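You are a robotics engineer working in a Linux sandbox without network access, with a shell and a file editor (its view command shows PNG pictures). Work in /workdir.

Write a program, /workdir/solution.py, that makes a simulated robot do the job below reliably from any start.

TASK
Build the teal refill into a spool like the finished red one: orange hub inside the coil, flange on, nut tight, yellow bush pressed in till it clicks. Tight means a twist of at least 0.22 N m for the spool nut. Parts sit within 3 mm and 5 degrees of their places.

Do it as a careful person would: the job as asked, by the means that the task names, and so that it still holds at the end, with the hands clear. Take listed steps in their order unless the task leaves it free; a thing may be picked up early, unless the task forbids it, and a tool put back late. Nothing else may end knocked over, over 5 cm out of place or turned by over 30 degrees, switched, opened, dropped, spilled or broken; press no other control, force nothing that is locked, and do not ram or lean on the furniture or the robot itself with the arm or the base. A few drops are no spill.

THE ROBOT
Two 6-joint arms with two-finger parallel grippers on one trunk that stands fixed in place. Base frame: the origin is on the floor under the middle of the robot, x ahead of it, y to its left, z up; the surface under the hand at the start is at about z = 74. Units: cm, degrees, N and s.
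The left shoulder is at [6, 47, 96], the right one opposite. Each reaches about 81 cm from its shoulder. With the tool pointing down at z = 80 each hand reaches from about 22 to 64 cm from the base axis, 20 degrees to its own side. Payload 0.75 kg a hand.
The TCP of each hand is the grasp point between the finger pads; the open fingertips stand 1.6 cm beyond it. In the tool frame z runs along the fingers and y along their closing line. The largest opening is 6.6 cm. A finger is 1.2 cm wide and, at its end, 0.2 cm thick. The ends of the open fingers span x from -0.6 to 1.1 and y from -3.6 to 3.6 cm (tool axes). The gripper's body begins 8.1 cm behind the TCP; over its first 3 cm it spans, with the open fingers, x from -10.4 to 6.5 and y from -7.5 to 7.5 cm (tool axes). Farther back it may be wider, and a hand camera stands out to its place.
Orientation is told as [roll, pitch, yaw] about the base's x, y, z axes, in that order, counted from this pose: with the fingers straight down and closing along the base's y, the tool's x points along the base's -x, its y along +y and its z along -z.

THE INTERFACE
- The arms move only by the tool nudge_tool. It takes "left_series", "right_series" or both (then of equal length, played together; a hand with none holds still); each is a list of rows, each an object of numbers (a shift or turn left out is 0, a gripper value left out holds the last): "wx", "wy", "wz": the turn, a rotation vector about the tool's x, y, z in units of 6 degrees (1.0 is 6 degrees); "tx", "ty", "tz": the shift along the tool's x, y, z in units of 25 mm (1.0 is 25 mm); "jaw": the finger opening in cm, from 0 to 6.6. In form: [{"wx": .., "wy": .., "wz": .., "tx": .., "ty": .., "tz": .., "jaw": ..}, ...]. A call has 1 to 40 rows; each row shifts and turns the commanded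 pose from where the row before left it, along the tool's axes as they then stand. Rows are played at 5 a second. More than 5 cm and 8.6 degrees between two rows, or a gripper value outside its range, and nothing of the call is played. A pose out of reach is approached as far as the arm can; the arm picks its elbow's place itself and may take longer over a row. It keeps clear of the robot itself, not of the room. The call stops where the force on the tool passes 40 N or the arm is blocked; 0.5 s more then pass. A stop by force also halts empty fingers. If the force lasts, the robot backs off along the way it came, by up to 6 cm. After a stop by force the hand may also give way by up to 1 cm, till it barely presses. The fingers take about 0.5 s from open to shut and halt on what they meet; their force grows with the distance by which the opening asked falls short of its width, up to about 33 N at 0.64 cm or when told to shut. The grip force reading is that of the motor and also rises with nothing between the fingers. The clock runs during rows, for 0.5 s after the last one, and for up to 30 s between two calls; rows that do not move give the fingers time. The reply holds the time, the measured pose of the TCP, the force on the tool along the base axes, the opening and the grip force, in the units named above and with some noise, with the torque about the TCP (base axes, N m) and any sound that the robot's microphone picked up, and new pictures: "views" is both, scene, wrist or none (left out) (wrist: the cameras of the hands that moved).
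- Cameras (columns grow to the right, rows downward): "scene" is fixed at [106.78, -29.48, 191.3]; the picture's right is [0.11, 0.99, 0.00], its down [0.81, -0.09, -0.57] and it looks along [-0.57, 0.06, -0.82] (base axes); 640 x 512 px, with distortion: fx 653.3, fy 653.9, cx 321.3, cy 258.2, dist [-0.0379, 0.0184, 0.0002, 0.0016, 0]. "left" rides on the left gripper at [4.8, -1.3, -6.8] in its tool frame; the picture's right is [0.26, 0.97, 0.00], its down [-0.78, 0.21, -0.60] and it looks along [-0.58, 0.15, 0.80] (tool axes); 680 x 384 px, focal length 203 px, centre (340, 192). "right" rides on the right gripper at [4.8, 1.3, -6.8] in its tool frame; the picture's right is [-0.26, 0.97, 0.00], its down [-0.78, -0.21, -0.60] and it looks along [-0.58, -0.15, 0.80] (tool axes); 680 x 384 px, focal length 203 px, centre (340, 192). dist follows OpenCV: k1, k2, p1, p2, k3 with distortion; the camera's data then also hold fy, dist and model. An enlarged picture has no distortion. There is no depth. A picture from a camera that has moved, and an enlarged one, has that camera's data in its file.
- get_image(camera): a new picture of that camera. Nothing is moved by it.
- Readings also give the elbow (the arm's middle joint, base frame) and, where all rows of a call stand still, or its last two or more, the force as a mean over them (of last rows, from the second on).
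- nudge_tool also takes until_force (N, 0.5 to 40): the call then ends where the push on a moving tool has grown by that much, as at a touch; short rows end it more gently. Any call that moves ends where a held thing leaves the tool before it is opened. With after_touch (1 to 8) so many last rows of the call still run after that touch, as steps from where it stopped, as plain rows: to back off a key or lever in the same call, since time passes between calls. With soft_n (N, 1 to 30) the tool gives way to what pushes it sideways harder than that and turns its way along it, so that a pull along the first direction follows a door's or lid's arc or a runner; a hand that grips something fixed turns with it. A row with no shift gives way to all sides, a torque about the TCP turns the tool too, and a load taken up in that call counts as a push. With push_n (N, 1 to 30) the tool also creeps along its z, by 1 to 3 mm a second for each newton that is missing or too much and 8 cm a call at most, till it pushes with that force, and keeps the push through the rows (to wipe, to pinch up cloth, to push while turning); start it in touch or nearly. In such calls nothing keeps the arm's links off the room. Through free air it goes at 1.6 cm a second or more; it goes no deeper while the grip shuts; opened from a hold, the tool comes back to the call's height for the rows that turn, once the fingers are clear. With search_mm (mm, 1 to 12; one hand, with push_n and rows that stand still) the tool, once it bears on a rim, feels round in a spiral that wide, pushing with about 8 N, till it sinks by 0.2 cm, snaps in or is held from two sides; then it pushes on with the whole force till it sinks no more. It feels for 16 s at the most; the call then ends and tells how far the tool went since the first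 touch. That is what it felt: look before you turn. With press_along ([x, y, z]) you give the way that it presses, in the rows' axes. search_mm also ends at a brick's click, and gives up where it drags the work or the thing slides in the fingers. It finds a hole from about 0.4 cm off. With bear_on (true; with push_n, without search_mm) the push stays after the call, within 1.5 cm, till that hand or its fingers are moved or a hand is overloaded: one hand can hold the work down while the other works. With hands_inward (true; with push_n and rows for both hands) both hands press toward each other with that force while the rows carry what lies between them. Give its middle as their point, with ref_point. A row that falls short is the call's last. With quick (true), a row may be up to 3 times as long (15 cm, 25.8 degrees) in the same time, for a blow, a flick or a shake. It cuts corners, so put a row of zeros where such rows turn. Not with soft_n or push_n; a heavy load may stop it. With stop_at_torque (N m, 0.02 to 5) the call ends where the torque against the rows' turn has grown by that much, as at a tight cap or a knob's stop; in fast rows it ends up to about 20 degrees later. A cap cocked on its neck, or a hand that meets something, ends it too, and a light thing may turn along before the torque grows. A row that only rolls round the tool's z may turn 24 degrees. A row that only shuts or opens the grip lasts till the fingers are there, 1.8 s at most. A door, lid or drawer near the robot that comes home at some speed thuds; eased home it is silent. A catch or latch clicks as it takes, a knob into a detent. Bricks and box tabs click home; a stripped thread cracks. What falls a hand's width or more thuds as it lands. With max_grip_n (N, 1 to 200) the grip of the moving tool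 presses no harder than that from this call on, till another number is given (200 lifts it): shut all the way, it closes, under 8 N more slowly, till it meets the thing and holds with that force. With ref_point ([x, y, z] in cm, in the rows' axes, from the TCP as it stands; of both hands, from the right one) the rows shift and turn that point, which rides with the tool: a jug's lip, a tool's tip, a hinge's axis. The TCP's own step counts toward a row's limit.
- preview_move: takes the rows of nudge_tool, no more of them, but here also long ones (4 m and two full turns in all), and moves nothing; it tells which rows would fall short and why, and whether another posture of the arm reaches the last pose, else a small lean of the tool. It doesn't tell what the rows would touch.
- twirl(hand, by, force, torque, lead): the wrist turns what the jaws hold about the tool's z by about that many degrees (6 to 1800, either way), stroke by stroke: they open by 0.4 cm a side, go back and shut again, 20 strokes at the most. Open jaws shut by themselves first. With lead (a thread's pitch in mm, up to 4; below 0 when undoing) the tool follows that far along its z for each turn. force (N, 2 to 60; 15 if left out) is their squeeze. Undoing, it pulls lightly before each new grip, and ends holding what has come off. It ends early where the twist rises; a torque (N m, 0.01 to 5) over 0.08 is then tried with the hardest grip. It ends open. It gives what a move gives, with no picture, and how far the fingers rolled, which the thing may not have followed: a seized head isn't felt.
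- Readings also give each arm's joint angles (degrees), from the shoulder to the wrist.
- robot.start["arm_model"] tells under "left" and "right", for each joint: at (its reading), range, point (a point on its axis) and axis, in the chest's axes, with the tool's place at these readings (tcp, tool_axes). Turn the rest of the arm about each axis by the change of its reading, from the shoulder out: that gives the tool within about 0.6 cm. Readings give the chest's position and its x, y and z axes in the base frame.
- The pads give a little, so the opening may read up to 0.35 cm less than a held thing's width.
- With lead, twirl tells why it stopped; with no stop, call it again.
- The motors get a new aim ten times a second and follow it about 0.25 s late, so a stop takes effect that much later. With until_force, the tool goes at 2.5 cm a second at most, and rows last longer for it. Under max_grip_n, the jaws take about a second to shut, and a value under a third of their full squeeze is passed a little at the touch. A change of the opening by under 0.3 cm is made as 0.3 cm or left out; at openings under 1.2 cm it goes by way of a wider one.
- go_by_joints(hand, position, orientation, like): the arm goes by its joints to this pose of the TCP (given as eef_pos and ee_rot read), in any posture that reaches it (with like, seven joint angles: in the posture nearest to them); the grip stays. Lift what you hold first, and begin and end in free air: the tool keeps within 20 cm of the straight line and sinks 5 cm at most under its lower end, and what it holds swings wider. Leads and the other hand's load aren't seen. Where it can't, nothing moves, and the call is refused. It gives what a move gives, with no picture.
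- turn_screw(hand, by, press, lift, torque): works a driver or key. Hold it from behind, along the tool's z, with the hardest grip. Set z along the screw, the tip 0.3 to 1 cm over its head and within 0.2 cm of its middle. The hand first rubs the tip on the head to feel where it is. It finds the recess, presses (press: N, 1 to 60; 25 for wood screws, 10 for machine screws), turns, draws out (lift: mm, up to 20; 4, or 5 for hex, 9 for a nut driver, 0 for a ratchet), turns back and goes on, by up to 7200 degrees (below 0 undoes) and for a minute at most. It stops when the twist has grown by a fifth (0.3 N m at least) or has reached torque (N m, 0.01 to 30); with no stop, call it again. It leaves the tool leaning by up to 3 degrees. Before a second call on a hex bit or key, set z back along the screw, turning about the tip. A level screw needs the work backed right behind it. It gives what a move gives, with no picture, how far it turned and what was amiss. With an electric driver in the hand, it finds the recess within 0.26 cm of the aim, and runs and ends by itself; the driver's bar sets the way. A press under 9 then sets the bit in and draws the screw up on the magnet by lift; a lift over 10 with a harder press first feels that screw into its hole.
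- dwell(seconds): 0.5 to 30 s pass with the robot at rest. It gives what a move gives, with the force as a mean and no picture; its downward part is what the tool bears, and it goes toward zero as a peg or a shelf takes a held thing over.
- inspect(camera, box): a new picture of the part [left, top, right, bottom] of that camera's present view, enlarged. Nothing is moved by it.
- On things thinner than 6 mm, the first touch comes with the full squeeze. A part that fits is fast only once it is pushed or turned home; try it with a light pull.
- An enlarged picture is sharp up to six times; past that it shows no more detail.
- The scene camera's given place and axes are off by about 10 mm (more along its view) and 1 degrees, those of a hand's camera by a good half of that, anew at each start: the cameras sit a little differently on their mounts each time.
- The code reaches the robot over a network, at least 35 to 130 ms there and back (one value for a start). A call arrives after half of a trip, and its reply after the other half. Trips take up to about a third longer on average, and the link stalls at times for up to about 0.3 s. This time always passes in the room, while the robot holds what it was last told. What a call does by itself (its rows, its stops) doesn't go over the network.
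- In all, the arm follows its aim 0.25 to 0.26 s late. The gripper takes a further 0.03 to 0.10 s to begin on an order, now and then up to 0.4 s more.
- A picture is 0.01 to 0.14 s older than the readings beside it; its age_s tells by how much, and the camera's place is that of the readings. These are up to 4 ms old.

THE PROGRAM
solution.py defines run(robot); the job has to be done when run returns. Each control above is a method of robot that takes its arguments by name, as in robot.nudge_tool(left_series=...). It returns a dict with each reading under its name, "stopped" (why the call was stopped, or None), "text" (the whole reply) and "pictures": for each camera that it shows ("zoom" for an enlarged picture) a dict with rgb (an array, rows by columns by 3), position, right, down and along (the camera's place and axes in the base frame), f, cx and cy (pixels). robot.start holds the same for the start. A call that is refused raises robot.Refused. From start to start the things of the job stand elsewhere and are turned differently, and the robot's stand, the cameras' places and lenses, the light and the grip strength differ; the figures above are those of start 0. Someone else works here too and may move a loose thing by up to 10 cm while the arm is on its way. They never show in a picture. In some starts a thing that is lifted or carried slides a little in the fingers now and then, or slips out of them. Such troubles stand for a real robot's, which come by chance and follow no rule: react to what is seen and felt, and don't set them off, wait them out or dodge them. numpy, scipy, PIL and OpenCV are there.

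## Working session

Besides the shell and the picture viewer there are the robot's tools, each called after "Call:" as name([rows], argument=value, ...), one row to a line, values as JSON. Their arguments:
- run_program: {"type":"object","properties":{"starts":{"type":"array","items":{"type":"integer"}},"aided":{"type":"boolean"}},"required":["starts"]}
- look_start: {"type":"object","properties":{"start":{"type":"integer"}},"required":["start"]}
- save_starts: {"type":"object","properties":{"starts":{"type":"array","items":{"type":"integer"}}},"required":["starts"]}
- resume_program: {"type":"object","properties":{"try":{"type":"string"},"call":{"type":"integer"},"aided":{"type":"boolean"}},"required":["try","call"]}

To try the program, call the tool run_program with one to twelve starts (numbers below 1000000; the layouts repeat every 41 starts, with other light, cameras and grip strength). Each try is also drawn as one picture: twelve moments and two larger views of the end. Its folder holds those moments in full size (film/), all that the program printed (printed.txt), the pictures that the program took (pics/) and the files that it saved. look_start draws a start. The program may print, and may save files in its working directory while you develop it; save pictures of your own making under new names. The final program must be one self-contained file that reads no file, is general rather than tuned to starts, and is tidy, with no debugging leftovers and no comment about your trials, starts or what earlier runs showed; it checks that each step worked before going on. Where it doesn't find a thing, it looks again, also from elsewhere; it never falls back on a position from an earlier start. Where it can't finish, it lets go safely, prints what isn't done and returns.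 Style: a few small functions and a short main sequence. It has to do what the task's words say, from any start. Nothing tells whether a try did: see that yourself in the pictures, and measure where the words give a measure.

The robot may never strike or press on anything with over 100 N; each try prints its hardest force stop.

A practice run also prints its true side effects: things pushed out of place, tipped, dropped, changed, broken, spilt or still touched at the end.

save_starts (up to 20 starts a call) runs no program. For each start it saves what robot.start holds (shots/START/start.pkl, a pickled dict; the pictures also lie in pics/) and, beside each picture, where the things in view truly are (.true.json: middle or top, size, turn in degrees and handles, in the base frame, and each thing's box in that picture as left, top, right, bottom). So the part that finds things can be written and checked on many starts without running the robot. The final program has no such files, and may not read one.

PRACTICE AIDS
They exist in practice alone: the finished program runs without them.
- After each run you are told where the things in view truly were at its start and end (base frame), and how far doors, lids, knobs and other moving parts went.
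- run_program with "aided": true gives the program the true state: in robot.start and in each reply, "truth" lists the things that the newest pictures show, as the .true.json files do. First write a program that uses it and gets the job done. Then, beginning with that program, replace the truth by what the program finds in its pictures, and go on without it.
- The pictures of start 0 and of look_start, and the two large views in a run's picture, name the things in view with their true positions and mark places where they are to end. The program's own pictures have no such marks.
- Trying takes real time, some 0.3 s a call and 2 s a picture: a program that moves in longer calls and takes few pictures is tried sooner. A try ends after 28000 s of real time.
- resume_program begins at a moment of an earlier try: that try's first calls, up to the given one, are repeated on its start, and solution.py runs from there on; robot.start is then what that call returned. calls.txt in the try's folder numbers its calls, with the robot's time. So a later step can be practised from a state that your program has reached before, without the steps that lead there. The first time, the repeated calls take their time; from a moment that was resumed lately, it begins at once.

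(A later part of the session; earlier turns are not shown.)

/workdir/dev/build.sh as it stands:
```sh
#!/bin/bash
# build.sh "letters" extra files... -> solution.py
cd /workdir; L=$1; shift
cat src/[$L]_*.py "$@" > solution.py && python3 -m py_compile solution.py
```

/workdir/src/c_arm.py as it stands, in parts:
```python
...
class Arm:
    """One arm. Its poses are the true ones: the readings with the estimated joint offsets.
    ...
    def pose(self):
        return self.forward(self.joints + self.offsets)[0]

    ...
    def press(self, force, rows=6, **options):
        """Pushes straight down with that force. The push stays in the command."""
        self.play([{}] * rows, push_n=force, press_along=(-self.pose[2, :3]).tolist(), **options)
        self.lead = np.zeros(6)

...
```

```bash
cd /workdir && for r in 032_start85 032_start53 031_start42; do grep -E "REL lower hub" runs/$r/log.txt | head -2 | cut -c1-120; done; cat > dev/exp5.py <<'E'

def run(robot):
    arm = Arm(robot, "right")
    def show(tag):
        T = {t["name"].split()[-1]: t for t in robot.get_image(camera="scene").get("truth") or []}
        print(tag, arm.pose[:3, 3].round(2), arm.reply["right_ft_force"], [(k, T[k]["centre"], T[k]["tilt"]) for k in ("half", "coil", "hub") if k in T])
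    show("before")
    for f in 4, 8, 12:
        arm.press(f); show("press %d" % f)
    arm.press(1); show("eased")
E
dev/build.sh ac dev/exp5.py
```

```text
[99]   REL lower hub [ 0.06 -0.05  3.93] [-1.94  2.54] | T [0.  0.  3.9] tilt 3 yaw -122.0; half [37.4, -37.9] yaw 178.0
[129]   REL lower hub [ 0.01 -0.04  3.92] [-1.85  2.59] | T [0.  0.  3.9] tilt 3 yaw -121.0; half [37.5, -38.0] yaw 178.
[152]   REL lower hub [0.38 0.08 4.07] [ 0.09 -0.83] | T [0. 0. 4.] tilt 1 yaw -146.0; half [47.0, -32.4] yaw -72.0
[181]   REL lower hub [0.38 0.09 4.04] [ 0.21 -1.04] | T [0. 0. 4.] tilt 1 yaw -148.0; half [47.3, -32.3] yaw -73.0
[145]   REL lower hub [0.57 0.54 4.1 ] [ 0.87 -0.99] | T [0.  0.  4.1] tilt 2 yaw -132.0; half [48.3, -23.4] yaw -84.0
[172]   REL lower hub [0.36 0.24 4.15] [ 0.4  -0.36] | T [0.  0.  4.1] tilt 1 yaw -132.0; half [48.8, -23.1] yaw -83.0
```

```bash
cd /workdir && wc -l src/*.py && cat dev/build.sh && cat src/g_job.py
```

```text
   67 src/a_head.py
  262 src/b_vision.py
  174 src/c_arm.py
  234 src/d_world.py
   69 src/e_survey.py
  295 src/f_grip.py
  307 src/g_job.py
 1408 total
#!/bin/bash
# build.sh "letters" extra files... -> solution.py
cd /workdir; L=$1; shift
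cat src/[$L]_*.py "$@" > solution.py && python3 -m py_compile solution.py


# ---------------------------------------------------------------- the job

# Heights of a part's underside on the spool: just before it meets a close fit, where it is let go, where it then rests.
STACK = {"coil": (1.7, 0.45, 0.45), "hub": (7.9, 3.25, 1.05), "flange": (6.0, 4.05, 4.05),
         "nut": (7.9, 6.4, 6.4), "bush": (7.9, 6.75, 6.75)}
NUT_SEAT, BUSH_SEAT = 5.75, 6.6
PITCH = 0.2
TIGHT = 0.3  # N m at the wrist's motor: the nut's 0.22 and the joint's own friction
SURE = 0.4  # by so much in all the noisy readings have to pass that


def over_spool(world, height):
    return world.pose("half")[:3, 3] + height * UP


def on_spool(world, name):
    """How far a part is off the spool's axis, how high it is and how much it tilts."""
    pose = inv(world.pose("half")) @ world.pose(name)
    return norm(pose[:2, 3]), pose[2, 3], angle(pose[:3, 2], UP)


def widest_on_spool(world):
    return next((name for name in ("flange", "coil") if name in world.mounted), "half")


def see_spool(world, camera):
    return any([world.look(camera, name) for name in dict.fromkeys([widest_on_spool(world), "half"])])


def spool_was_touched(world):
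    """The spool may have slid on the table, and the loose parts on it within their play."""
    world.may_have_slid("half", 0.3)
    if world.mounted:
        world.may_have_slid(widest_on_spool(world), 0.1)


def search(world, name):
    """Looks for a part all over the table: with the scene camera, then from above with each hand's camera."""
    find = world.find if name == widest_on_spool(world) else world.find_fallen
    if find(name, "scene", world.survey("scene")):
        return
    for side, y in ("right", -50), ("right", -20), ("left", 15):
        arm, place = world.arms[side], np.array([36, y, 100])
        arm.move(within_reach(arm, make_pose(place, tool_rotation(bearing(arm, place) / 2, 18))), 3)
        found = find(name, side, world.survey(side))
        park(arm)
        if found:
            return
    raise Trouble(f"the {name} cannot be found")


def get_ready(world):
    for arm in world.arms.values():
        arm.jaw(6.6)
        park(arm)
    survey = world.survey("scene")
    for name in SHAPES:
        world.find(name, "scene", survey)
    for side in SIDES:
        world.calibrate(side)
    if "half" not in world.local:
        search(world, "half")


def fetch(world, arm, name):
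    """Takes a part with the right hand; one that lies too far away is first handed on by the left."""
    def plan(easy=False):
        return plan_grip(world, arm, name, over_spool(world, STACK[name][1]), 9.6 - STACK[name][1], easy)

    if toppled(world.pose(name)):
        stand_up(world, name)
    if not plan(easy=True):
        park(arm)
        left, spot = world.arms["left"], free_spot(world, name)
        grip = plan_grip(world, left, name, spot)
        if grip:
            move_to_spot(world, left, name, grip, spot)
            park(left)
    pick(world, arm, name, plan())


def carry_to_spool(world, arm, name):
    """Stops beside the spindle, where the hand's camera sees it past the part, then goes over it."""
    side = 1 if world.local[name][1, 3] > 1 else -1
    for side in side, side, -side:
        above = over_spool(world, 9.6)
        aside = holding_at(world, arm, name, above)[:3, :2] @ [2, side * max(SHAPES[name].radius + 2.7, arm.gap + 2.5)]
        bring(world, arm, name, above + aside * [1, 1, 0])
        if see_spool(world, arm.side):
            return bring(world, arm, name, over_spool(world, 9.6), 1.5)
        park(arm)
        search(world, widest_on_spool(world))
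    raise Trouble("the spool is not seen")


def got_down(world, arm, name):
    """Looks at the part and the spool after they have met. Tells whether the part is where it can be let go."""
    world.may_have_slid("half", 0.3)
    check_hold(world, arm, name)
    return on_spool(world, name)[1] < STACK[name][1] + 0.35


def lower(world, arm, name):
    """Lines the part up just above its fit and lowers it. A flat part that catches is moved round in a spiral;
    the coil and the hub would tip in the fingers. Tells whether it went on."""
    gate, rest, _ = STACK[name]
    bring(world, arm, name, over_spool(world, gate + 0.7), 1)
    see_spool(world, arm.side)
    sink(world, arm, name, over_spool(world, gate))
    arm.settle(holding_at(world, arm, name, over_spool(world, gate)), world.local[name][:3, 3], upward=0.2)
    sink(world, arm, name, over_spool(world, rest))
    arm.relax()
    if got_down(world, arm, name):
        return True
    if name not in ("coil", "hub"):
        arm.press(5, search_mm=4)
        arm.press(1)
    return got_down(world, arm, name)


def sits_on_spool(world, name, height):
    off, z, tilt = on_spool(world, name)
    return off < 0.35 and z < height + 0.22 and tilt < 3.5


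def confirm(world, arm, name, height):
    """Checks that a part that was let go sits on the spool's axis, no higher than that."""
    spool_was_touched(world)
    see_spool(world, arm.side)
    require(world.look(arm.side, name), f"the {name} is not seen on the spool")
    require(sits_on_spool(world, name, height), f"the {name} does not sit right")
    spin = np.arctan2(*(inv(world.pose("half")) @ world.pose(name))[1::-1, 0])
    play = 0.12 if name in ("coil", "flange") else 0.04
    world.put(name, "half", make_pose(min(on_spool(world, name)[1], height) * UP, turn(spin * UP)),
              (play, play, 0.06), (0.3, 0.3, 0))


def draw_half_near(world, name):
    """Brings the spool half to where the right hand can stand upright over it."""
    arm = world.arms["right"]
    if distance_from(arm, world.pose(name)) > 54.5:
        spot = free_spot(world, name, arm)
        move_to_spot(world, arm, name, plan_grip(world, arm, name, spot), spot)


def put_on(world, name):
    arm = world.arms["right"]
    if name not in world.local:
        search(world, name)
    if on_spool(world, name)[0] < 2.5:
        hover_over_spool(world, arm, 6.6)
        world.look(arm.side, name)
    if not sits_on_spool(world, name, STACK[name][2]):
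        fetch(world, arm, name)
        arm.heard_click = False
        for tried in itertools.count(1):
            carry_to_spool(world, arm, name)
            if lower(world, arm, name):
                break
            lift(arm, 9.6 - on_spool(world, name)[1], 1)
            world.may_have_slid("half", 0.4)
            require(tried < 5, f"the {name} does not go on")
        release(world, arm, name, "half")
        world.local[name][2, 3] -= STACK[name][1] - STACK[name][2]
        world.loosen(name, [0, 0, 0.2 * (STACK[name][1] - STACK[name][2]), 0, 0, 0])
    confirm(world, arm, name, STACK[name][2])
    world.mounted.append(name)


def upright_over_spool(world, height, yaw, point=TIP * UP):
    """The upright tool's pose with a point of it on the spool's axis at that height."""
    return make_pose(over_spool(world, height) - tool_rotation(yaw) @ point, tool_rotation(yaw))


def hover_over_spool(world, arm, opening):
    """Brings the empty hand over the spindle and looks at the spool from there."""
    arm.jaw(opening)
    for height in 13, 10.3:
        yaw = bearing(arm, over_spool(world, 0))
        arm.move(within_reach(arm, upright_over_spool(world, height, yaw)))
        require(see_spool(world, arm.side), "the spool is not where it was")


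def regrip_nut(world, arm):
    """Rolls the open hand back as far as it goes and shuts it on two opposite lobes of the nut."""
    def goal():
        yaw, lobe = (np.degrees(np.arctan2(pose[1, 0], pose[0, 0])) for pose in (arm.pose, world.pose("nut")))
        return upright_over_spool(world, on_spool(world, "nut")[1] + 0.95, yaw + 180 + wrap(lobe - yaw, 45))

    arm.roll_to(-148)
    spool_was_touched(world)
    require(see_spool(world, arm.side) and world.look(arm.side, "nut"), "the nut is not seen on the spindle")
    arm.move(goal(), 1)
    arm.settle(goal(), TIP * UP, 0.07, 0.12, 1.0)
    arm.jaw(0)
    require(abs(arm.gap - GRIPS["nut"][2]) < 0.3, "the fingers did not shut on the nut")


def run_nut_down(world, arm, home):
    """One long stroke. Pressing makes the spool wander with the hand, so it is first steered back home.
    Tells whether the nut has met the flange."""
    before, start = arm.pose[:3, 3], arm.roll
    arm.roll_to(165, (home - over_spool(world, 0)) * [1, 1, 0], push_n=12)
    world.local["half"][:2, 3] += (arm.pose[:3, 3] - before)[:2]
    height = world.local["nut"][2, 3] - PITCH * (arm.roll - start) / 360
    world.local["nut"][2, 3] = max(height, NUT_SEAT)
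    world.loosen("nut", [0, 0, 0.08, 0, 0, 0])
    return height < NUT_SEAT + (0.08 if arm.twist > 0.22 else -0.12)


def twist_home(arm):
    """Turns in small steps, pressing the spool ever harder on the table so that it takes the twist. Ends before
    the fingers, which slide under that push, reach the flange. Tells by how much in all the twists passed TIGHT."""
    floor, surplus = arm.pose[2, 3] - 0.62, 0.0
    for step in range(11):
        arm.roll_to(arm.roll + (4 if step else 12), push_n=min(14 + 2 * step, 22))
        if arm.pose[2, 3] < floor:
            break
        surplus += max(arm.twist - TIGHT, 0)
        if surplus > SURE:
            break
    return surplus


def tighten(world, name):
    arm = world.arms["right"]
    hover_over_spool(world, arm, 6.4)
    home, seated, surpluses = over_spool(world, 0), False, []
    for _ in range(12):
        regrip_nut(world, arm)
        if seated:
            surpluses.append(twist_home(arm))
        seated = surpluses[-1] > 0 if seated else run_nut_down(world, arm, home)
        arm.ease_off(6.4)
        if sum(surpluses) > SURE:
            lift(arm, 3)
            arm.roll_to(0)
            world.may_have_slid("half", 0.5)
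            return confirm(world, arm, name, NUT_SEAT)
    raise Trouble("the nut does not get tight")


def press_in(world, name):
    """Presses on the bush's head with the fingertips, harder each time, till it clicks."""
    arm = world.arms["right"]
    hover_over_spool(world, arm, 4.5)
    goal = upright_over_spool(world, 9.0, bearing(arm, over_spool(world, 0)), TIP)
    arm.jaw(1.3)
    arm.move(goal, 1)
    arm.settle(goal, TIP, 0.08, 0.15, 1.5)
    for push in 12, 20, 25, 28:
        arm.play([{}] * 8, push_n=push)
        if arm.heard_click:
            break
    arm.ease_off(1.3)
    lift(arm, 2)
    arm.jaw(4.5)
    world.may_have_slid("half", 0.6)
    require(arm.heard_click, "the bush did not click")
    confirm(world, arm, name, BUSH_SEAT)


def recover(world, name, recalibrate):
    """After a mishap: frees the hands and looks for the part and the spool anew."""
    clear_hands(world)
    for side in SIDES if recalibrate else ():
        world.arms[side].jaw(6.6)
        world.calibrate(side)
    if name in STACK and name not in world.mounted:
        world.local.pop(name, None)
        search(world, name)
    spool_was_touched(world)
    if not see_spool(world, "scene"):
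        search(world, widest_on_spool(world))


def attempt(world, step, name, tries=8):
    for tried in range(1, tries + 1):
        try:
            if tried > 1:
                recover(world, name, tried % 3 == 1)
            return step(world, name)
        except (Trouble, world.robot.Refused):
            if tried == tries:
                raise


STEPS = [(draw_half_near, "half", "spool half within reach"), (put_on, "coil", "coil on the spool half"),
         (put_on, "hub", "hub inside the coil"), (put_on, "flange", "flange on"), (put_on, "nut", "nut on the spindle"),
         (tighten, "nut", "nut tight"), (put_on, "bush", "bush in the spindle"), (press_in, "bush", "bush clicked home")]


def run(robot):
    world, to_do = World(robot), list(STEPS)
    try:
        get_ready(world)
        while to_do:
            attempt(world, *to_do[0][:2])
            to_do.pop(0)
    except (Trouble, robot.Refused) as trouble:
        print(f"Stopped: {trouble}. Not done: {', '.join(what for _, _, what in to_do)}.")
    try:
        clear_hands(world)
    except (Trouble, robot.Refused) as trouble:
        print(f"The hands are not clear: {trouble}.")
```

```bash
cd /workdir && cat src/a_head.py src/c_arm.py src/f_grip.py
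```

```text
"""Builds the teal refill into a spool: coil, hub, flange, nut and bush go onto the spool half in that order.

Lengths are in cm. A pose is a 4 x 4 matrix; a part's frame has its origin in the middle of its underside.
"""
import itertools
import re

import cv2
import numpy as np
from numpy.linalg import inv, norm
from scipy.spatial.distance import cdist
from scipy.spatial.transform import Rotation

UP = np.array([0.0, 0.0, 1.0])
TOOL_DOWN = np.diag([-1.0, 1.0, -1.0])
TABLE_Z = 74.0


class Trouble(Exception):
    """A step that could not be done."""


def require(condition, what):
    if not condition:
        raise Trouble(what)


def make_pose(position=(0, 0, 0), rotation=np.eye(3)):
    pose = np.eye(4)
    pose[:3, :3], pose[:3, 3] = rotation, position
    return pose


def turn(rotvec):
    return Rotation.from_rotvec(rotvec).as_matrix()


def apply(pose, points):
    return np.asarray(points, float) @ pose[:3, :3].T + pose[:3, 3]


def unit(v):
    return v / (norm(v, axis=-1, keepdims=True) + 1e-12)


def swing(a, b):
    """The smallest rotation vector that takes direction a to direction b."""
    axis = np.cross(unit(a), unit(b))
    return unit(axis) * np.arctan2(norm(axis), unit(a) @ unit(b))


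def angle(a, b):
    return np.degrees(norm(swing(a, b)))


def wrap(degrees, period):
    return (degrees + period / 2) % period - period / 2


def difference(goal, pose):
    """The shift and the rotation vector that take pose to goal."""
    return np.r_[goal[:3, 3] - pose[:3, 3], Rotation.from_matrix(goal[:3, :3] @ pose[:3, :3].T).as_rotvec()]


def raised(pose, height):
    return make_pose(height * UP) @ pose


# ---------------------------------------------------------------- arms

JOINTS = [0, 1, 3, 4, 5, 6]
FRICTION_LAG = np.radians([0.1, 0.85, 0.36, 0.05, 0.12, 0.1])
STEP_SCATTER = np.radians([0.04, 0.04, 0.04, 0.2, 0.2, 0.2])
WRIST = np.array([0, 0, -20])
ARM_LENGTH, WRIST_REACH = 60.6, 58.3


class Arm:
    """One arm. Its poses are the true ones: the readings with the estimated joint offsets.

    A joint moves only once its command leads it by the lag that its friction causes.
    """

    def __init__(self, robot, side):
        self.robot, self.side = robot, side
        model, chest = robot.start["arm_model"][side], np.array(robot.start["chest position"])
        self.at, self.limits = np.radians(model["at"])[JOINTS], np.radians(model["range"])[JOINTS]
        self.points, self.axes = np.array(model["point"])[JOINTS] + chest, unit(np.array(model["axis"])[JOINTS])
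        self.home = make_pose(model["tcp"] + chest, Rotation.from_matrix(np.transpose(model["tool_axes"])).as_matrix())
        self.shoulder = self.points[1]
        self.offsets, self.lead = np.zeros(6), np.zeros(6)
        self.joints, self.travelled, self.heard_click = self.at, 0.0, False
        self.read(robot.start)

    def forward(self, joints):
        """The tool's pose and Jacobian."""
        chain, points, axes = np.eye(4), [], []
        for point, axis, rotation in zip(self.points, self.axes, turn(self.axes * (joints - self.at)[:, None])):
            points.append(apply(chain, point))
            axes.append(chain[:3, :3] @ axis)
            chain = chain @ make_pose(point - rotation @ point, rotation)
        pose = chain @ self.home
        return pose, np.c_[np.cross(axes, pose[:3, 3] - np.array(points)), axes].T

    def inverse(self, goal, joints):
        """The joint angles for a pose, or for the nearest one that the arm reaches."""
        scale = np.repeat([1.0, 20.0], 3)
        for _ in range(40):
            pose, jacobian = self.forward(joints)
            jacobian, miss = scale[:, None] * jacobian, scale * difference(goal, pose)
            if norm(miss) < 1e-3:
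                break
            step = np.linalg.solve(jacobian.T @ jacobian + 0.3 * np.eye(6), jacobian.T @ miss)
            joints = np.clip(joints + step / max(1, np.abs(step).max() / 0.3), *self.limits.T)
        return joints

    def read(self, reply):
        self.reply = reply
        rotation = Rotation.from_euler("xyz", reply[self.side + "_ee_rot"], degrees=True).as_matrix() @ TOOL_DOWN
        before = self.joints
        self.joints = self.inverse(make_pose(reply[self.side + "_eef_pos"], rotation),
                                   np.radians(reply[self.side + "_joint angles"])[JOINTS])
        self.travelled += np.abs(self.joints - before).sum()
        self.gap = reply[self.side + "_finger_gap"]
        self.twist = -rotation[:, 2] @ reply[self.side + "_ft_torque"]

    @property
    def pose(self):
        return self.forward(self.joints + self.offsets)[0]

    @property
    def roll(self):
        return np.degrees(self.joints[5])

    def stretch(self, pose):
        """How far the wrist is from the shoulder at this pose of the tool."""
        return norm(apply(pose, WRIST) - self.shoulder)

    def bend(self, pose):
        """Roughly how many degrees the wrist is from lying straight, where the forearm would spin round."""
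        out = apply(pose, WRIST) - self.shoulder
        across = unit(np.cross(UP, out))
        under_forearm = turn((np.arccos(min(norm(out) / ARM_LENGTH, 1)) + np.pi / 2) * across) @ unit(out)
        return np.degrees(under_forearm @ pose[:3, 2] + 0.5 * abs(across @ pose[:3, 2]))

    def lag(self, joints):
        """The joints' lags in that posture: the shoulder's grows with the reach."""
        return FRICTION_LAG * [1, norm((self.forward(joints)[0][:3, 3] - self.shoulder)[:2]) / 51, 1, 1, 1, 1]

    def play(self, rows, **options):
        """Plays rows and tells whether they ran to their end."""
        for first in range(0, len(rows), 40):
            self.read(self.robot.nudge_tool(**{self.side + "_series": rows[first:first + 40]}, **options))
            self.heard_click |= bool(re.search("heard.*(snap|click)", self.reply["text"]))
            if self.reply["stopped"] or "hand out of reach" in self.reply["text"]:
                self.lead = np.zeros(6)
                require(options, f"the {self.side} hand fell short: {self.reply['stopped'] or 'out of reach'}")
                return False
        return True

    def jaw(self, opening):
        self.play([{"jaw": float(opening)}, {}, {}])

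    def roll_to(self, degrees, shift=np.zeros(3), **options):
        """Turns the tool about its own axis till the last joint is at that angle, after a shift."""
        way = degrees - self.roll
        count = int(abs(way) / 23.5) + 1
        first = [row(make_pose(self.pose[:3, :3].T @ shift))] * bool(shift.any())
        self.play(first + [{"wz": float(way / count / 6)}] * count + [{}] * 3, **options)

    def press(self, force, rows=6, **options):
        """Pushes straight down with that force. The push stays in the command."""
        self.play([{}] * rows, push_n=force, press_along=(-self.pose[2, :3]).tolist(), **options)
        self.lead = np.zeros(6)

    def ease_off(self, opening):
        """Takes back a push, which would make the freed hand drop, and opens the fingers."""
        self.press(1)
        self.play([{"jaw": opening}, {"tz": -0.2}, {}])

    def relax(self):
        """Sets the command where the arm is, so that it no longer leans on what it has touched."""
        self.play([row(inv(self.forward(self.joints + self.lead)[0]) @ self.forward(self.joints)[0]), {}])
        self.lead = np.zeros(6)

    def step(self, change, speed=2.0, free=True, **options):
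        """Turns the joints by so much, with the tool on a straight line, making up for their friction.
        Unless the move is through free air, what it falls short by stays in the command."""
        before, way = self.joints, np.sign(change) * (np.abs(change) > 2e-4)
        lag = self.lag(before + change)
        lead = np.where(way, way * np.maximum(way * self.lead, lag), self.lead)
        start, taut, end = (self.forward(before + ahead)[0] for ahead in (self.lead, lead, lead + change))
        motion = difference(end, taut)
        count = int(np.ceil(max(norm(motion[:3]) / speed, np.degrees(norm(motion[3:])) / 5.2, 0.1)))
        shares = np.arange(1, count + 1) / count
        if count > 3:
            shares = (1 - np.cos(np.pi * shares)) / 2
        line = [make_pose(taut[:3, 3] + s * motion[:3], turn(s * motion[3:]) @ taut[:3, :3]) for s in shares]
        course = way * [self.inverse(pose, before + lead + s * change) for pose, s in zip(line, shares)]
        path = [start, taut] + line
        if self.play([row(inv(a) @ b) for a, b in zip(path, path[1:])] + [{}], **options):
            moved, turned_back = self.joints - before, course.max(0) - course[-1]
            slid = free & (way * moved > np.radians(0.12))
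            self.lead = np.where(slid, way * np.maximum(lag - turned_back, -lag), lead + change - moved)

    def move(self, goal, speed=2.0, **options):
        self.step(self.inverse(goal, self.joints + self.offsets) - self.offsets - self.joints, speed, **options)

    def unwind(self, goal):
        """Goes to a pose joint by joint, ending with the elbow up and the forearm untwisted."""
        orientation = Rotation.from_matrix(goal[:3, :3] @ TOOL_DOWN).as_euler("xyz", degrees=True)
        self.read(self.robot.go_by_joints(hand=self.side, position=goal[:3, 3].tolist(), orientation=orientation.tolist(),
                                          like=[0, 0, 0, 90, 0, 90, 0]))
        self.lead = np.zeros(6)

    def settle(self, goal, point, sideways=0.05, upward=0.15, tilt=1.0):
        """Trims the pose till a point (in the tool's frame) is where the goal has it, moving few joints."""
        weights = 1 / np.r_[sideways, sideways, upward, np.radians([tilt, tilt, 4])]
        for tried in range(8):
            pose, jacobian = self.forward(self.joints + self.offsets)
            jacobian[:3] += np.cross(jacobian[3:].T, pose[:3, :3] @ point).T
            jacobian = weights[:, None] * jacobian
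            miss = weights * difference(goal @ make_pose(point), pose @ make_pose(point))
            if norm(miss) < 1.4 + 0.25 * tried:
                break
            self.step(min((self.trim(jacobian, miss, mask) for mask in range(1, 64)), key=lambda t: t[0])[1])

    def trim(self, jacobian, miss, mask):
        """The cost and the joint changes of a correction by the joints in the bit mask."""
        used = np.array([bool(mask >> k & 1) for k in range(6)])
        change = np.zeros(6)
        change[used] = np.linalg.lstsq(jacobian[:, used], miss, rcond=None)[0]
        doubt = used * (STEP_SCATTER + 0.15 * np.maximum(FRICTION_LAG - np.sign(change) * self.lead, 0))
        return norm(miss - jacobian @ change) ** 2 + norm(jacobian * doubt) ** 2, change


def row(motion):
    """A row of nudge_tool for a motion in the tool's frame."""
    values = np.r_[motion[:3, 3] / 2.5, Rotation.from_matrix(motion[:3, :3]).as_rotvec(degrees=True) / 6]
    return dict(zip(("tx", "ty", "tz", "wx", "wy", "wz"), values.tolist()))



# ---------------------------------------------------------------- taking, carrying and setting down

# The fingertips' height above the part's underside, the opening to come with, the opening read when holding.
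GRIPS = {"half": (6.4, 4.5, 2.0), "coil": (2.75, 4.8, 3.5), "hub": (1.0, 6.6, 5.1), "flange": (0.65, 6.6, 4.9),
         "nut": (0.35, 6.4, 4.45), "bush": (1.05, 4.5, 2.29)}
TIP = np.array([0.33, 0, 1.6])
WAIST = np.array([0, 0, 1.4])  # in the widest section of both the hub and the bush
COIL_WALL, COIL_ROLL = 4.45, 5
CARRY_Z = TABLE_Z + 9.6


def bearing(arm, place):
    return np.degrees(np.arctan2(place[1] - arm.shoulder[1], place[0] - arm.shoulder[0]))


def distance_from(arm, pose):
    return norm((pose[:3, 3] - arm.shoulder)[:2])


def tool_rotation(yaw, lean=0, roll=0):
    return Rotation.from_euler("xyz", [roll, -lean, yaw], degrees=True).as_matrix() @ TOOL_DOWN


def toppled(pose):
    return pose[2, 2] < 0.75


def heading(arm, pose):
    """How far the top of a lying part points out of the arm's plane; 0 for one that stands on an end."""
    if abs(pose[2, 2]) > 0.8:
        return 0.0
    return wrap(np.degrees(np.arctan2(pose[1, 2], pose[0, 2])) - bearing(arm, pose[:3, 3]), 360)


def foot(name, pose):
    """The middle of a part's underside; if it is toppled, the point under its waist."""
    if not toppled(pose):
        return pose[:3, 3]
    lowest = min(z * pose[2, 2] - r * norm(pose[:2, 2]) for r, z in SHAPES[name].rings)
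    return np.r_[apply(pose, WAIST)[:2], pose[2, 3] + lowest]


def level(world, name):
    return foot(name, world.pose(name))[2]


def within_reach(arm, pose):
    while arm.stretch(pose) > WRIST_REACH:
        pose = make_pose(0.2 * unit(arm.shoulder - apply(pose, WRIST)) * [1, 1, 0.1]) @ pose
    return pose


def lift(arm, height, speed=2.0):
    arm.move(within_reach(arm, raised(arm.pose, height)), speed)


def park(arm):
    """Takes the hand up and back, out of the other hand's way, with its camera facing the table."""
    place = np.array([30, 0.72 * arm.shoulder[1], 98])
    goal = make_pose(place, tool_rotation(bearing(arm, place), 18))
    if arm.pose[2, 3] < 88:
        lift(arm, 90 - arm.pose[2, 3])
    forearm_roll, wrist_pitch = np.degrees(arm.joints[3:5])
    if abs(forearm_roll) > 85 or wrist_pitch < 8:
        arm.unwind(goal)
    if abs(arm.roll) > 100:
        arm.roll_to(0)
    if norm(arm.pose[:3, 3] - place) > 3:
        arm.move(goal, 3)


def grip_pose(arm, name, pose, twist, lean, wall):
    """The tool's pose on a part. The coil is held by its left or right wall, with the inner finger flat on it."""
    place = foot(name, pose)
    rotation = tool_rotation(bearing(arm, place) + twist, lean, wall * COIL_ROLL)
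    corner = 0.5 * abs(np.sin(np.radians(lean)))
    if toppled(pose):
        tip = apply(pose, WAIST) + 0.6 * rotation[:, 2]
        tip[2] = max(tip[2], place[2] + 0.25 + corner)
        return make_pose(tip - rotation @ TIP, rotation)
    tip = (GRIPS[name][0] + corner) * UP - wall * COIL_WALL * unit(rotation[:, 1] * [1, 1, 0])
    return make_pose(place, turn(swing(UP, pose[:3, 2]))) @ make_pose(tip - rotation @ TIP, rotation)


def clearance(world, name, points):
    """How far the points stay from the other parts."""
    least = 9.0
    for other in world.parts():
        local = apply(inv(world.pose(other)), points)
        for _, radius, _, top in SHAPES[other].tubes if other != name else ():
            least = min(least, np.maximum(norm(local[:, :2], axis=1) - radius, local[:, 2] - top).min())
    return least


def plan_grip(world, arm, name, goal, hover=3, easy=False):
    """The most upright grip that reaches the part, its goal and the hover above that, and keeps the hand clear
    and the wrist bent. None if there is no such grip, or no easy one where that is asked for."""
    pose, options = world.pose(name), []
    twists, across = np.arange(-90, 91, 15.0), wrap(heading(arm, pose), 180)
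    leans = range(-32 * toppled(pose), 25 if easy else 45, 4)
    if name == "nut":
        lobe = np.degrees(np.arctan2(pose[1, 0], pose[0, 0])) - bearing(arm, pose[:3, 3])
        twists = lobe % 45 + np.arange(-90, 90, 45)
    elif across:
        twists = [across, wrap(across + 90, 180)] if name == "bush" else [across]
    for grip in itertools.product(twists, leans, (-1, 1) if name == "coil" else (0,)):
        start, end = (grip_pose(arm, name, at, *grip) for at in (pose, make_pose(goal)))
        stretch = max(map(arm.stretch, (start, raised(start, 3), end, raised(end, hover))))
        bend = min(arm.bend(start), arm.bend(end))
        if stretch < WRIST_REACH and (bend > 20 or not easy):
            room = min(clearance(world, name, apply(start, hand_points(GRIPS[name][1]))),
                       clearance(world, name, apply(end, HAND_BODY)))
            strain = 5 * max(stretch - 56, 0) + 3 * max(26 - bend, 0) + 25 * max(1.2 - room, 0)
            options.append((abs(grip[1]) + 0.15 * abs(grip[0] - across) + strain, grip))
    return min(options)[1] if options else None


def pick(world, arm, name, grip):
    """Comes down on a part in steps, looking at it from each, shuts the fingers on it and lifts it."""
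    def goal(height):
        twist, lean, wall = grip
        lean = min(lean, 28) if height > 3 else lean
        return within_reach(arm, raised(grip_pose(arm, name, world.pose(name), twist, lean, wall), height))

    require(grip, f"the {name} is out of reach")
    arm.jaw(GRIPS[name][1])
    world.may_have_slid(name, 0.7)
    for height in max(CARRY_Z + 2 - level(world, name) - GRIPS[name][0], 5), 3:
        arm.move(goal(height), 2.5)
        require(world.look(arm.side, name), f"the {name} is not where it was")
    arm.settle(goal(3), TIP, 0.12, 0.3, 1.5)
    arm.move(goal(0), 1)
    require(world.look(arm.side, name), f"the {name} is not between the fingers")
    arm.settle(goal(0), TIP, 0.08, 0.1, 1.5)
    arm.jaw(0)
    require(abs(arm.gap - GRIPS[name][2]) < 0.6, f"the fingers did not shut on the {name}")
    world.hand_over(name, arm.side, 0.2, 3)
    lift(arm, 3, 1.2)
    world.loosen(arm.side, np.radians([0.05, 0.2, 0.2, 0.4, 0.4, 0.1]))
    check_hold(world, arm, name)
    lift(arm, max(CARRY_Z - level(world, name), 0.5))
    check_hold(world, arm, name)


def check_hold(world, arm, name):
    """Sees how the part lies in the fingers now."""
    require(arm.gap > GRIPS[name][2] / 2, f"the {name} slipped out of the fingers")
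    for shift, tilt in (0.12, 2.5), (0.6, 8):
        world.unsettle(name, apply(inv(world.local[name]), TIP), shift, tilt)
        if world.look(arm.side, name):
            return
    raise Trouble(f"the {name} is not seen in the fingers")


def holding_at(world, arm, name, place):
    """The tool's pose that holds the part at a place, turned along with the arm, and upright unless it is toppled."""
    part = world.pose(name)
    rotation = turn(np.radians(bearing(arm, place) - bearing(arm, foot(name, part))) * UP)
    if not toppled(part):
        rotation = turn(swing(rotation @ part[:3, 2], UP)) @ rotation
    return within_reach(arm, make_pose(place, rotation) @ make_pose(-foot(name, part)) @ arm.pose)


def bring(world, arm, name, place, speed=2.0):
    arm.move(holding_at(world, arm, name, place), speed)
    check_hold(world, arm, name)


def release(world, arm, name, parent):
    """Opens the fingers a little and takes them up along the part."""
    world.hand_over(name, parent, 0.25, 2.5)
    arm.jaw(min(arm.gap + (0.6 if name == "coil" else 1.4), 6.6))
    lift(arm, 2.5, 1)
    lift(arm, max(CARRY_Z + 3 - arm.pose[2, 3], 1))


def room_around(world, name, bare):
    """For each cell, how far it is from the end of the bare area and from the other parts."""
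    room = cv2.distanceTransform(bare.astype(np.uint8), cv2.DIST_L2, 5) * CELL
    for other in world.parts():
        if name not in world.chain(other):
            keep_off = SHAPES[other].radius + 1.5 * (other == "half")
            room = np.minimum(room, norm(GRID - world.pose(other)[:2, 3], axis=2) - keep_off)
    return room


def cheapest(cost, name):
    require(np.isfinite(cost.min()), f"there is no room to set the {name} down")
    return np.r_[GRID.reshape(-1, 2)[cost.argmin()], TABLE_Z]


def free_spot(world, name, arm=None, farthest=53):
    """A bare place on the table: the nearest one about so far from the arm, or else one that both arms reach."""
    survey, radius = world.survey("scene"), SHAPES[name].radius
    reach = {side: norm(GRID - world.arms[side].shoulder[:2], axis=2) for side in SIDES}
    away = norm(GRID - world.pose(name)[:2, 3], axis=2)
    room = room_around(world, name, survey.bare | (away < radius + 2) & survey.table & (name in ("half", "coil")))
    if arm:
        cost = away + np.maximum(9 * (reach[arm.side] - farthest), 2 * (farthest - reach[arm.side]))
    else:
        cost = np.maximum(reach["left"], reach["right"] + 3) + 0.2 * reach["left"]
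    return cheapest(np.where(room > radius + (0.7 if name in ("half", "coil") else 2.5), cost, np.inf), name)


def turning_spot(world, name, arm):
    """A place with room beside it for a hand that leans far over, and that side (90: to the arm's left)."""
    survey, out = world.survey("scene"), GRID - arm.shoulder[:2]
    usable = (room_around(world, name, survey.bare) > 5) & (np.abs(norm(out, axis=2) - 44) < 6)
    room, costs = room_around(world, name, survey.bare | ~survey.table), {}
    for side in -90, 90:
        line = GRID + np.reshape([0, 8, 15], (3, 1, 1, 1)) * unit(out) @ turn(np.radians(side) * UP)[:2, :2].T
        cells = np.clip((line - GRID[0, 0]) / CELL, 0, np.array(room.shape) - 1).astype(int)
        lacking = np.maximum(10 - room[cells[..., 0], cells[..., 1]].min(0), 0)
        costs[side] = np.where(usable, 20 * lacking + norm(GRID - world.pose(name)[:2, 3], axis=2), np.inf)
    side = min(costs, key=lambda side: costs[side].min())
    return cheapest(costs[side], name), side


def sink(world, arm, name, place):
    """Lowers the part to a place in small steps, so that it presses but lightly on what may hold it up."""
    held_up = 0
    while held_up < 0.35 and level(world, name) > place[2] + 0.12:
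        aim = holding_at(world, arm, name, np.r_[place[:2], max(level(world, name) - 0.4, place[2])])
        arm.move(aim, free=False)
        held_up = max(held_up + arm.pose[2, 3] - aim[2, 3] - 0.08, 0)


def set_down(world, arm, name, spot):
    sink(world, arm, name, spot - 1.2 * UP)
    arm.relax()
    release(world, arm, name, None)


def hold_over(arm, spot, twist=0, lean=0):
    arm.move(make_pose([*spot[:2], CARRY_Z + 4], tool_rotation(bearing(arm, spot) + twist, lean)))


def move_to_spot(world, arm, name, grip, spot, posture=None):
    """Takes a part to a spot on the table; on the way the hand may take another posture (twist, lean)."""
    pick(world, arm, name, grip)
    if posture:
        hold_over(arm, spot)
        hold_over(arm, spot, *posture)
    bring(world, arm, name, np.r_[spot[:2], CARRY_Z])
    bring(world, arm, name, spot + 1.6 * UP)
    set_down(world, arm, name, spot)
    if posture:
        hold_over(arm, spot)
    require(world.look(arm.side, name), f"the {name} did not stay where it was set down")


def next_turn(world, arm, name, spot, side):
    """The grip and the posture for one move of a toppled part: onto the spot with its top to the free side,
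    or from there a quarter turn toward upright, with the hand leaning to that side both times."""
    pose = world.pose(name)
    tilt, top = angle(pose[:3, 2], UP), heading(arm, pose)
    askew = side - top if top else 0
    if norm((pose[:3, 3] - spot)[:2]) > 4 or abs(askew) > 15:
        grip = plan_grip(world, arm, name, spot)
        return grip, grip and (np.clip(wrap(grip[0] + askew, 360), -110, 110), grip[1])
    if not top:
        return (-side, 51, 0), (side, -39)
    tip = tilt - 90 * (tilt > 105)
    return (top, 6 - tip / 2, 0), (-side, 6 + tip / 2)


def stand_up(world, name):
    for arm in world.arms["right"], world.arms["left"]:
        spot, side = turning_spot(world, name, arm)
        if plan_grip(world, arm, name, spot):
            break
    for _ in range(6):
        grip, posture = next_turn(world, arm, name, spot, side)
        move_to_spot(world, arm, name, grip, spot, posture)
        if not toppled(world.pose(name)):
            return park(arm)
    raise Trouble(f"the {name} does not stand up")


def clear_hands(world):
    """Puts down on the table what the hands still hold, opens them and takes them away."""
    for arm in world.arms.values():
        for name in world.parts():
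            if world.parent[name] == arm.side and arm.gap > GRIPS[name][2] / 2:
                lift(arm, max(CARRY_Z - level(world, name), 0.5), 1)
                spot = free_spot(world, name, arm, distance_from(arm, world.pose(name)))
                for height in CARRY_Z, TABLE_Z + 1.6:
                    arm.move(holding_at(world, arm, name, np.r_[spot[:2], height]))
                set_down(world, arm, name, spot)
            elif world.parent[name] == arm.side:
                world.hand_over(name, None, 1, 1)
        arm.jaw(min(arm.gap + 1.4, 6.6))
        park(arm)
```

```bash
cd /workdir && cat dev/debug.py dev/lg.sh dev/exp5.py; cat dev/t_bend.py
```

```text
# ---- development hooks
np.set_printoptions(suppress=True, precision=2, linewidth=200)
import pickle
LOG = []; NPIC = [0]; NCALL = [0]; W = [None]
def note(*a):
    open("log.txt", "a").write("[%d] " % NCALL[0] + " ".join(str(x) for x in a) + "\n")
class Spy:
    def __init__(s, r): s.r = r; s.start = r.start; s.Refused = r.Refused; s.truth = {}; s.take(r.start)
    def take(s, o):
        for t in o.get("truth") or []: s.truth[t["name"].split()[-1]] = t
    def __getattr__(s, n):
        f = getattr(s.r, n)
        def g(**k):
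            o = f(**k); NCALL[0] += n != "preview_move"; s.take(o)
            if n not in ("inspect", "get_image", "preview_move"):
                side = k.get("hand") or ("left" if "left_series" in k else "right")
                extra = [l for l in o["text"].split("\n") if not l.startswith(("clock", "left_", "right_", "chest", "left joints", "right joints", "stopped"))]
                extra = [e for e in extra if e.strip() and not e.startswith("stops so")]
                opts = {a: b for a, b in k.items() if "series" not in a and a != "press_along"}
                open("calls.log", "a").write("[%d] t%.1f %s %s n%d %s p%s r%s F%s T%s gap %s gf %s\n" % (NCALL[0], o["clock"], n[:5], side[0], len(k.get(side + "_series", [])), opts or "", o[side+"_eef_pos"], o[side+"_ee_rot"], o[side+"_ft_force"], o[side+"_ft_torque"], o[side+"_finger_gap"], o[side+"_finger_force"]))
                pickle.dump((NCALL[0], n, side, k, {a: b for a, b in o.items() if a not in ("pictures", "truth")}), open("moves.pkl", "ab"))
                if extra or o["stopped"]: note("  !!", n, opts, (o["stopped"] or "")[:110], [e[:150] for e in extra])
            return o
        return g
def tl(P): return np.degrees(swing(UP, P[:3, 2]))[:2]
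def tru(name):
    t = W[0].robot.truth.get(name)
    return "" if not t else "TRUE %s foot %s tilt %s yaw %s" % (t["centre"], t["foot_top_z"][0], t["tilt"], t["yaw"])
_locate = locate
def locate(picture, shape, pose, reach, depth, tilt, blockers=()):
    fit = _locate(picture, shape, pose, reach, depth, tilt, blockers)
    if tilt == 20 and fit.share < 0.62 and pose[2, 2] < 0.9999: return fit
    name = ([k for k, v in SHAPES.items() if v is shape] or ["other"])[0]
    im = picture.rgb[:, :, ::-1].copy(); im[picture.covered > 0] = im[picture.covered > 0] // 2 + np.uint8([40, 0, 0])
    for P, col in ((pose, (0, 0, 255)), (fit.pose, (0, 255, 0))):
        for u, v in visible_outline(picture, shape, P, blockers)[1]: cv2.circle(im, (int(u*16), int(v*16)), 14, col, -1, cv2.LINE_AA, 4)
    cv2.putText(im, "%s %.2f %d b%.2f" % (name, fit.share, fit.count, fit.bore), (5, 45), 0, 0.9, (255, 0, 255), 2)
    NPIC[0] += 1; cv2.imwrite("fit%03d.jpg" % NPIC[0], im)
    note("   fit%03d %s %s sh%.2f n%d b%.2f reach%.1f d%s tilt%s" % (NPIC[0], "scene" if picture.size[1] > 400 else "wrist", name, fit.share, fit.count, fit.bore, reach, fit.pose[:3, 3] - pose[:3, 3], tl(fit.pose)))
    return fit
_update = World.update
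def update(self, camera, name, fit):
    W[0] = self; ok = _update(self, camera, name, fit)
    if not ok: note("      REJECTED", camera, name)
    elif name in SHAPES and TRUTH_LOG: note("      ->", name, apply(self.pose(name), [0, 0, SHAPES[name].height / 2]), tl(self.pose(name)), tru(name))
    return ok
World.update = update
TRUTH_LOG = False
_settle = Arm.settle
def settle(self, goal, point, *a, **k):
    n = NCALL[0]; e0 = difference(goal @ make_pose(point), self.pose @ make_pose(point)); _settle(self, goal, point, *a, **k)
    e = difference(goal @ make_pose(point), self.pose @ make_pose(point))
    note("   settle %d: %s -> %s %s" % (NCALL[0] - n, e0[:3], e[:3], np.degrees(e[3:]).round(1)))
Arm.settle = settle

def trel(name):
    T = W[0].robot.truth
    if name not in T or "half" not in T: return ""
    d = np.array(T[name]["centre"]) - T["half"]["centre"] + [0, 0, 3.8 - SHAPES[name].height / 2]
    return "%s tilt %s yaw %s; half %s yaw %s" % (d, T[name]["tilt"], T[name]["yaw"], T["half"]["centre"][:2], T["half"]["yaw"])
def rel(w, name, tag=""):
    P = inv(w.pose("half")) @ w.pose(name); note("  REL", tag, name, P[:3, 3], tl(P), "| T", trel(name))
def traced(fn, show):
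    def g(*a, **k):
        note(fn.__name__.upper(), *[x if not isinstance(x, Arm) else x.side for x in a if not isinstance(x, World)])
        try: return fn(*a, **k)
        except Trouble as t: note("TROUBLE in", fn.__name__, t); raise
        finally:
            if show and "half" in W[0].local: rel(W[0], show if show != 1 else [x for x in a if isinstance(x, str)][0], fn.__name__)
    return g
for _n, _s in dict(pick=0, move_to_spot=0, search=0, carry_to_spool=1, lower=1, regrip_nut="nut", recover=0, stand_up=0, put_on=0, tighten=0, press_in=0, draw_half_near=0, set_down=0, got_down=1).items(): globals()[_n] = traced(globals()[_n], _s)
STEPS = [(globals()[f.__name__], a, b) for f, a, b in STEPS]
_roll_to = Arm.roll_to
def roll_to(self, *a, **k):
    r = _roll_to(self, *a, **k)
    if k: note("   roll", k, "q6 %.1f twist %.2f z %.2f" % (self.roll, self.twist, self.pose[2, 3]), self.reply["right_ft_force"])
    return r
Arm.roll_to = roll_to
_confirm = confirm
def confirm(world, arm, name, height):
    _put = world.put
    def put(*a): rel(world, name, "confirm"); _put(*a)
    world.put = put
    try: _confirm(world, arm, name, height)
    except Trouble as t: rel(world, name, "confirm FAILED " + str(t)); raise
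    finally: del world.put
_init = World.__init__
def init(self, robot): W[0] = self; _init(self, Spy(robot))
World.__init__ = init
#!/bin/bash
# lg.sh run_dir : troubles and key lines
for d in "$@"; do echo "== $d"; grep -E "TROUBLE|!!|FAILED|REJECTED|RECOVER|STAND_UP|DROP|FOUND|LAID|SEARCH" $d/log.txt | awk '{k=$1; if ($2=="TROUBLE" && k==p) next; p=($2=="TROUBLE")?k:""; print}' | cut -c1-170 | head -${N:-14}; echo "  twists: $(grep -o "twist [-0-9.]*\|REGRIP" $d/log.txt | sed 's/twist //; s/REGRIP/|/' | tr '\n' ' ')"; done

def run(robot):
    arm = Arm(robot, "right")
    def show(tag):
        T = {t["name"].split()[-1]: t for t in robot.get_image(camera="scene").get("truth") or []}
        print(tag, arm.pose[:3, 3].round(2), arm.reply["right_ft_force"], [(k, T[k]["centre"], T[k]["tilt"]) for k in ("half", "coil", "hub") if k in T])
    show("before")
    for f in 4, 8, 12:
        arm.press(f); show("press %d" % f)
    arm.press(1); show("eased")
import sys; sys.path.insert(0,'/workdir/dev')
from util import *
g=lib('abc'); globals().update(g)
def bend(self,pose):
    out = apply(pose, [0, 0, -20]) - self.shoulder
    dip = np.arccos(min(norm(out) / 60.6, 1))
    under = turn((dip + np.pi / 2) * unit(np.cross(UP, out))) @ unit(out)
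    return np.degrees(np.arcsin(under @ pose[:3, 2]))
err=[]
for d in sorted(sum([glob.glob('/workdir/runs/%s_*'%k) for k in sys.argv[1:]],[])):
    class R: start=pickle.load(open(glob.glob('/workdir/shots/%d/start.pkl'%(int(d.split('start')[-1])%41))[0],'rb'))
    f=open(d+'/moves.pkl','rb'); lo={'left':(999,0),'right':(999,0)}; q4=0
    arms={s:Arm(R,s) for s in lo}
    while True:
        try: n,nm,side,k,o=pickle.load(f)
        except EOFError: break
        a=arms[side]; a.read(o); q=np.degrees(a.joints); b=bend(a,a.pose)
        err.append(b-np.degrees(np.arcsin(np.sin(a.joints[4])*np.cos(a.joints[3])))); lo[side]=min(lo[side],(round(b),n)); q4=max(q4,abs(q[3]))
    print(d.split('/')[-1],lo['right'],lo['left'],'q4 %.0f'%q4,end=' | ')
print(np.percentile(err,[0,1,50,99,100]))
```

```bash
cd /workdir && tail -12 solution.py && ls -d runs/032_* | head -20 | tr '\n' ' '
```

```text
    return dict(zip(("tx", "ty", "tz", "wx", "wy", "wz"), values.tolist()))


def run(robot):
    arm = Arm(robot, "right")
    def show(tag):
        T = {t["name"].split()[-1]: t for t in robot.get_image(camera="scene").get("truth") or []}
        print(tag, arm.pose[:3, 3].round(2), arm.reply["right_ft_force"], [(k, T[k]["centre"], T[k]["tilt"]) for k in ("half", "coil", "hub") if k in T])
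    show("before")
    for f in 4, 8, 12:
        arm.press(f); show("press %d" % f)
    arm.press(1); show("eased")
runs/032_start51 runs/032_start52 runs/032_start53 runs/032_start54 runs/032_start56 runs/032_start57 runs/032_start58 runs/032_start59 runs/032_start60 runs/032_start85 runs/032_start88 runs/032_start96 
```

Call:
resume_program(try="032_start85", call=99, aided=true)

```text
start 85: the program ran to its end; ended at 107 s after 9 calls; force stops 0; side effects: rf hub is still touched; picture: runs/036_start85/film.png
truly, at the start (base frame, cm): empty spool half middle [37.0, -37.8, 77.8], turned 178.0 degrees; teal refill coil middle [44.0, -19.5, 75.8], turned 41.0 degrees; orange hub middle [42.3, -2.5, 76.7], turned -89.0 degrees; top flange middle [38.6, -61.7, 74.9], turned -115.0 degrees; spool nut middle [35.0, -2.7, 75.1], turned -89.0 degrees; yellow bush middle [29.6, -2.9, 75.5], turned -89.0 degrees; purple parts tray middle [36.8, -2.7, 74.7], turned -89.0 degrees; finished red spool middle [62.1, -46.6, 78.3], turned -97.0 degrees
truly, at the end (base frame, cm): empty spool half middle [37.6, -37.9, 77.8], turned 178.0 degrees; teal refill coil middle [37.7, -37.8, 76.2], turned 21.0 degrees; orange hub middle [37.7, -37.9, 80.2], turned -122.0 degrees; top flange middle [38.6, -61.7, 74.9], turned -115.0 degrees; spool nut middle [35.0, -2.7, 75.1], turned -89.0 degrees; yellow bush middle [29.6, -2.9, 75.5], turned -89.0 degrees; finished red spool middle [62.1, -46.6, 78.3], turned -97.0 degrees; purple parts tray middle [36.8, -2.7, 74.7], turned -89.0 degrees
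before [ 37.52 -38.04  80.49] [-3.0, -1.0, 0.0] [('half', [37.4, -37.9, 77.8], 0), ('coil', [37.4, -37.9, 76.2], 0), ('hub', [37.4, -37.9, 80.2], 3)]
press 4 [ 37.66 -38.02  80.51] [-6.1, -1.5, 6.5] [('half', [37.5, -37.9, 77.8], 0), ('coil', [37.5, -37.9, 76.2], 0), ('hub', [37.5, -37.9, 80.2], 3)]
press 8 [ 37.73 -38.01  80.52] [-6.4, -1.5, 8.8] [('half', [37.6, -37.9, 77.8], 0), ('coil', [37.6, -37.8, 76.2], 0), ('hub', [37.6, -37.9, 80.2], 3)]
press 12 [ 37.82 -37.98  80.48] [-5.3, -0.8, 11.7] [('half', [37.6, -37.9, 77.8], 0), ('coil', [37.7, -37.8, 76.2], 0), ('hub', [37.7, -37.9, 80.2], 3)]
eased [ 37.8  -37.97  80.5 ] [-2.0, 0.3, 4.3] [('half', [37.6, -37.9, 77.8], 0), ('coil', [37.7, -37.8, 76.2], 0), ('hub', [37.7, -37.9, 80.2], 3)]
```

```bash
cd /workdir && dev/build.sh abcdefg dev/debug.py && echo ok
```

```text
ok
```

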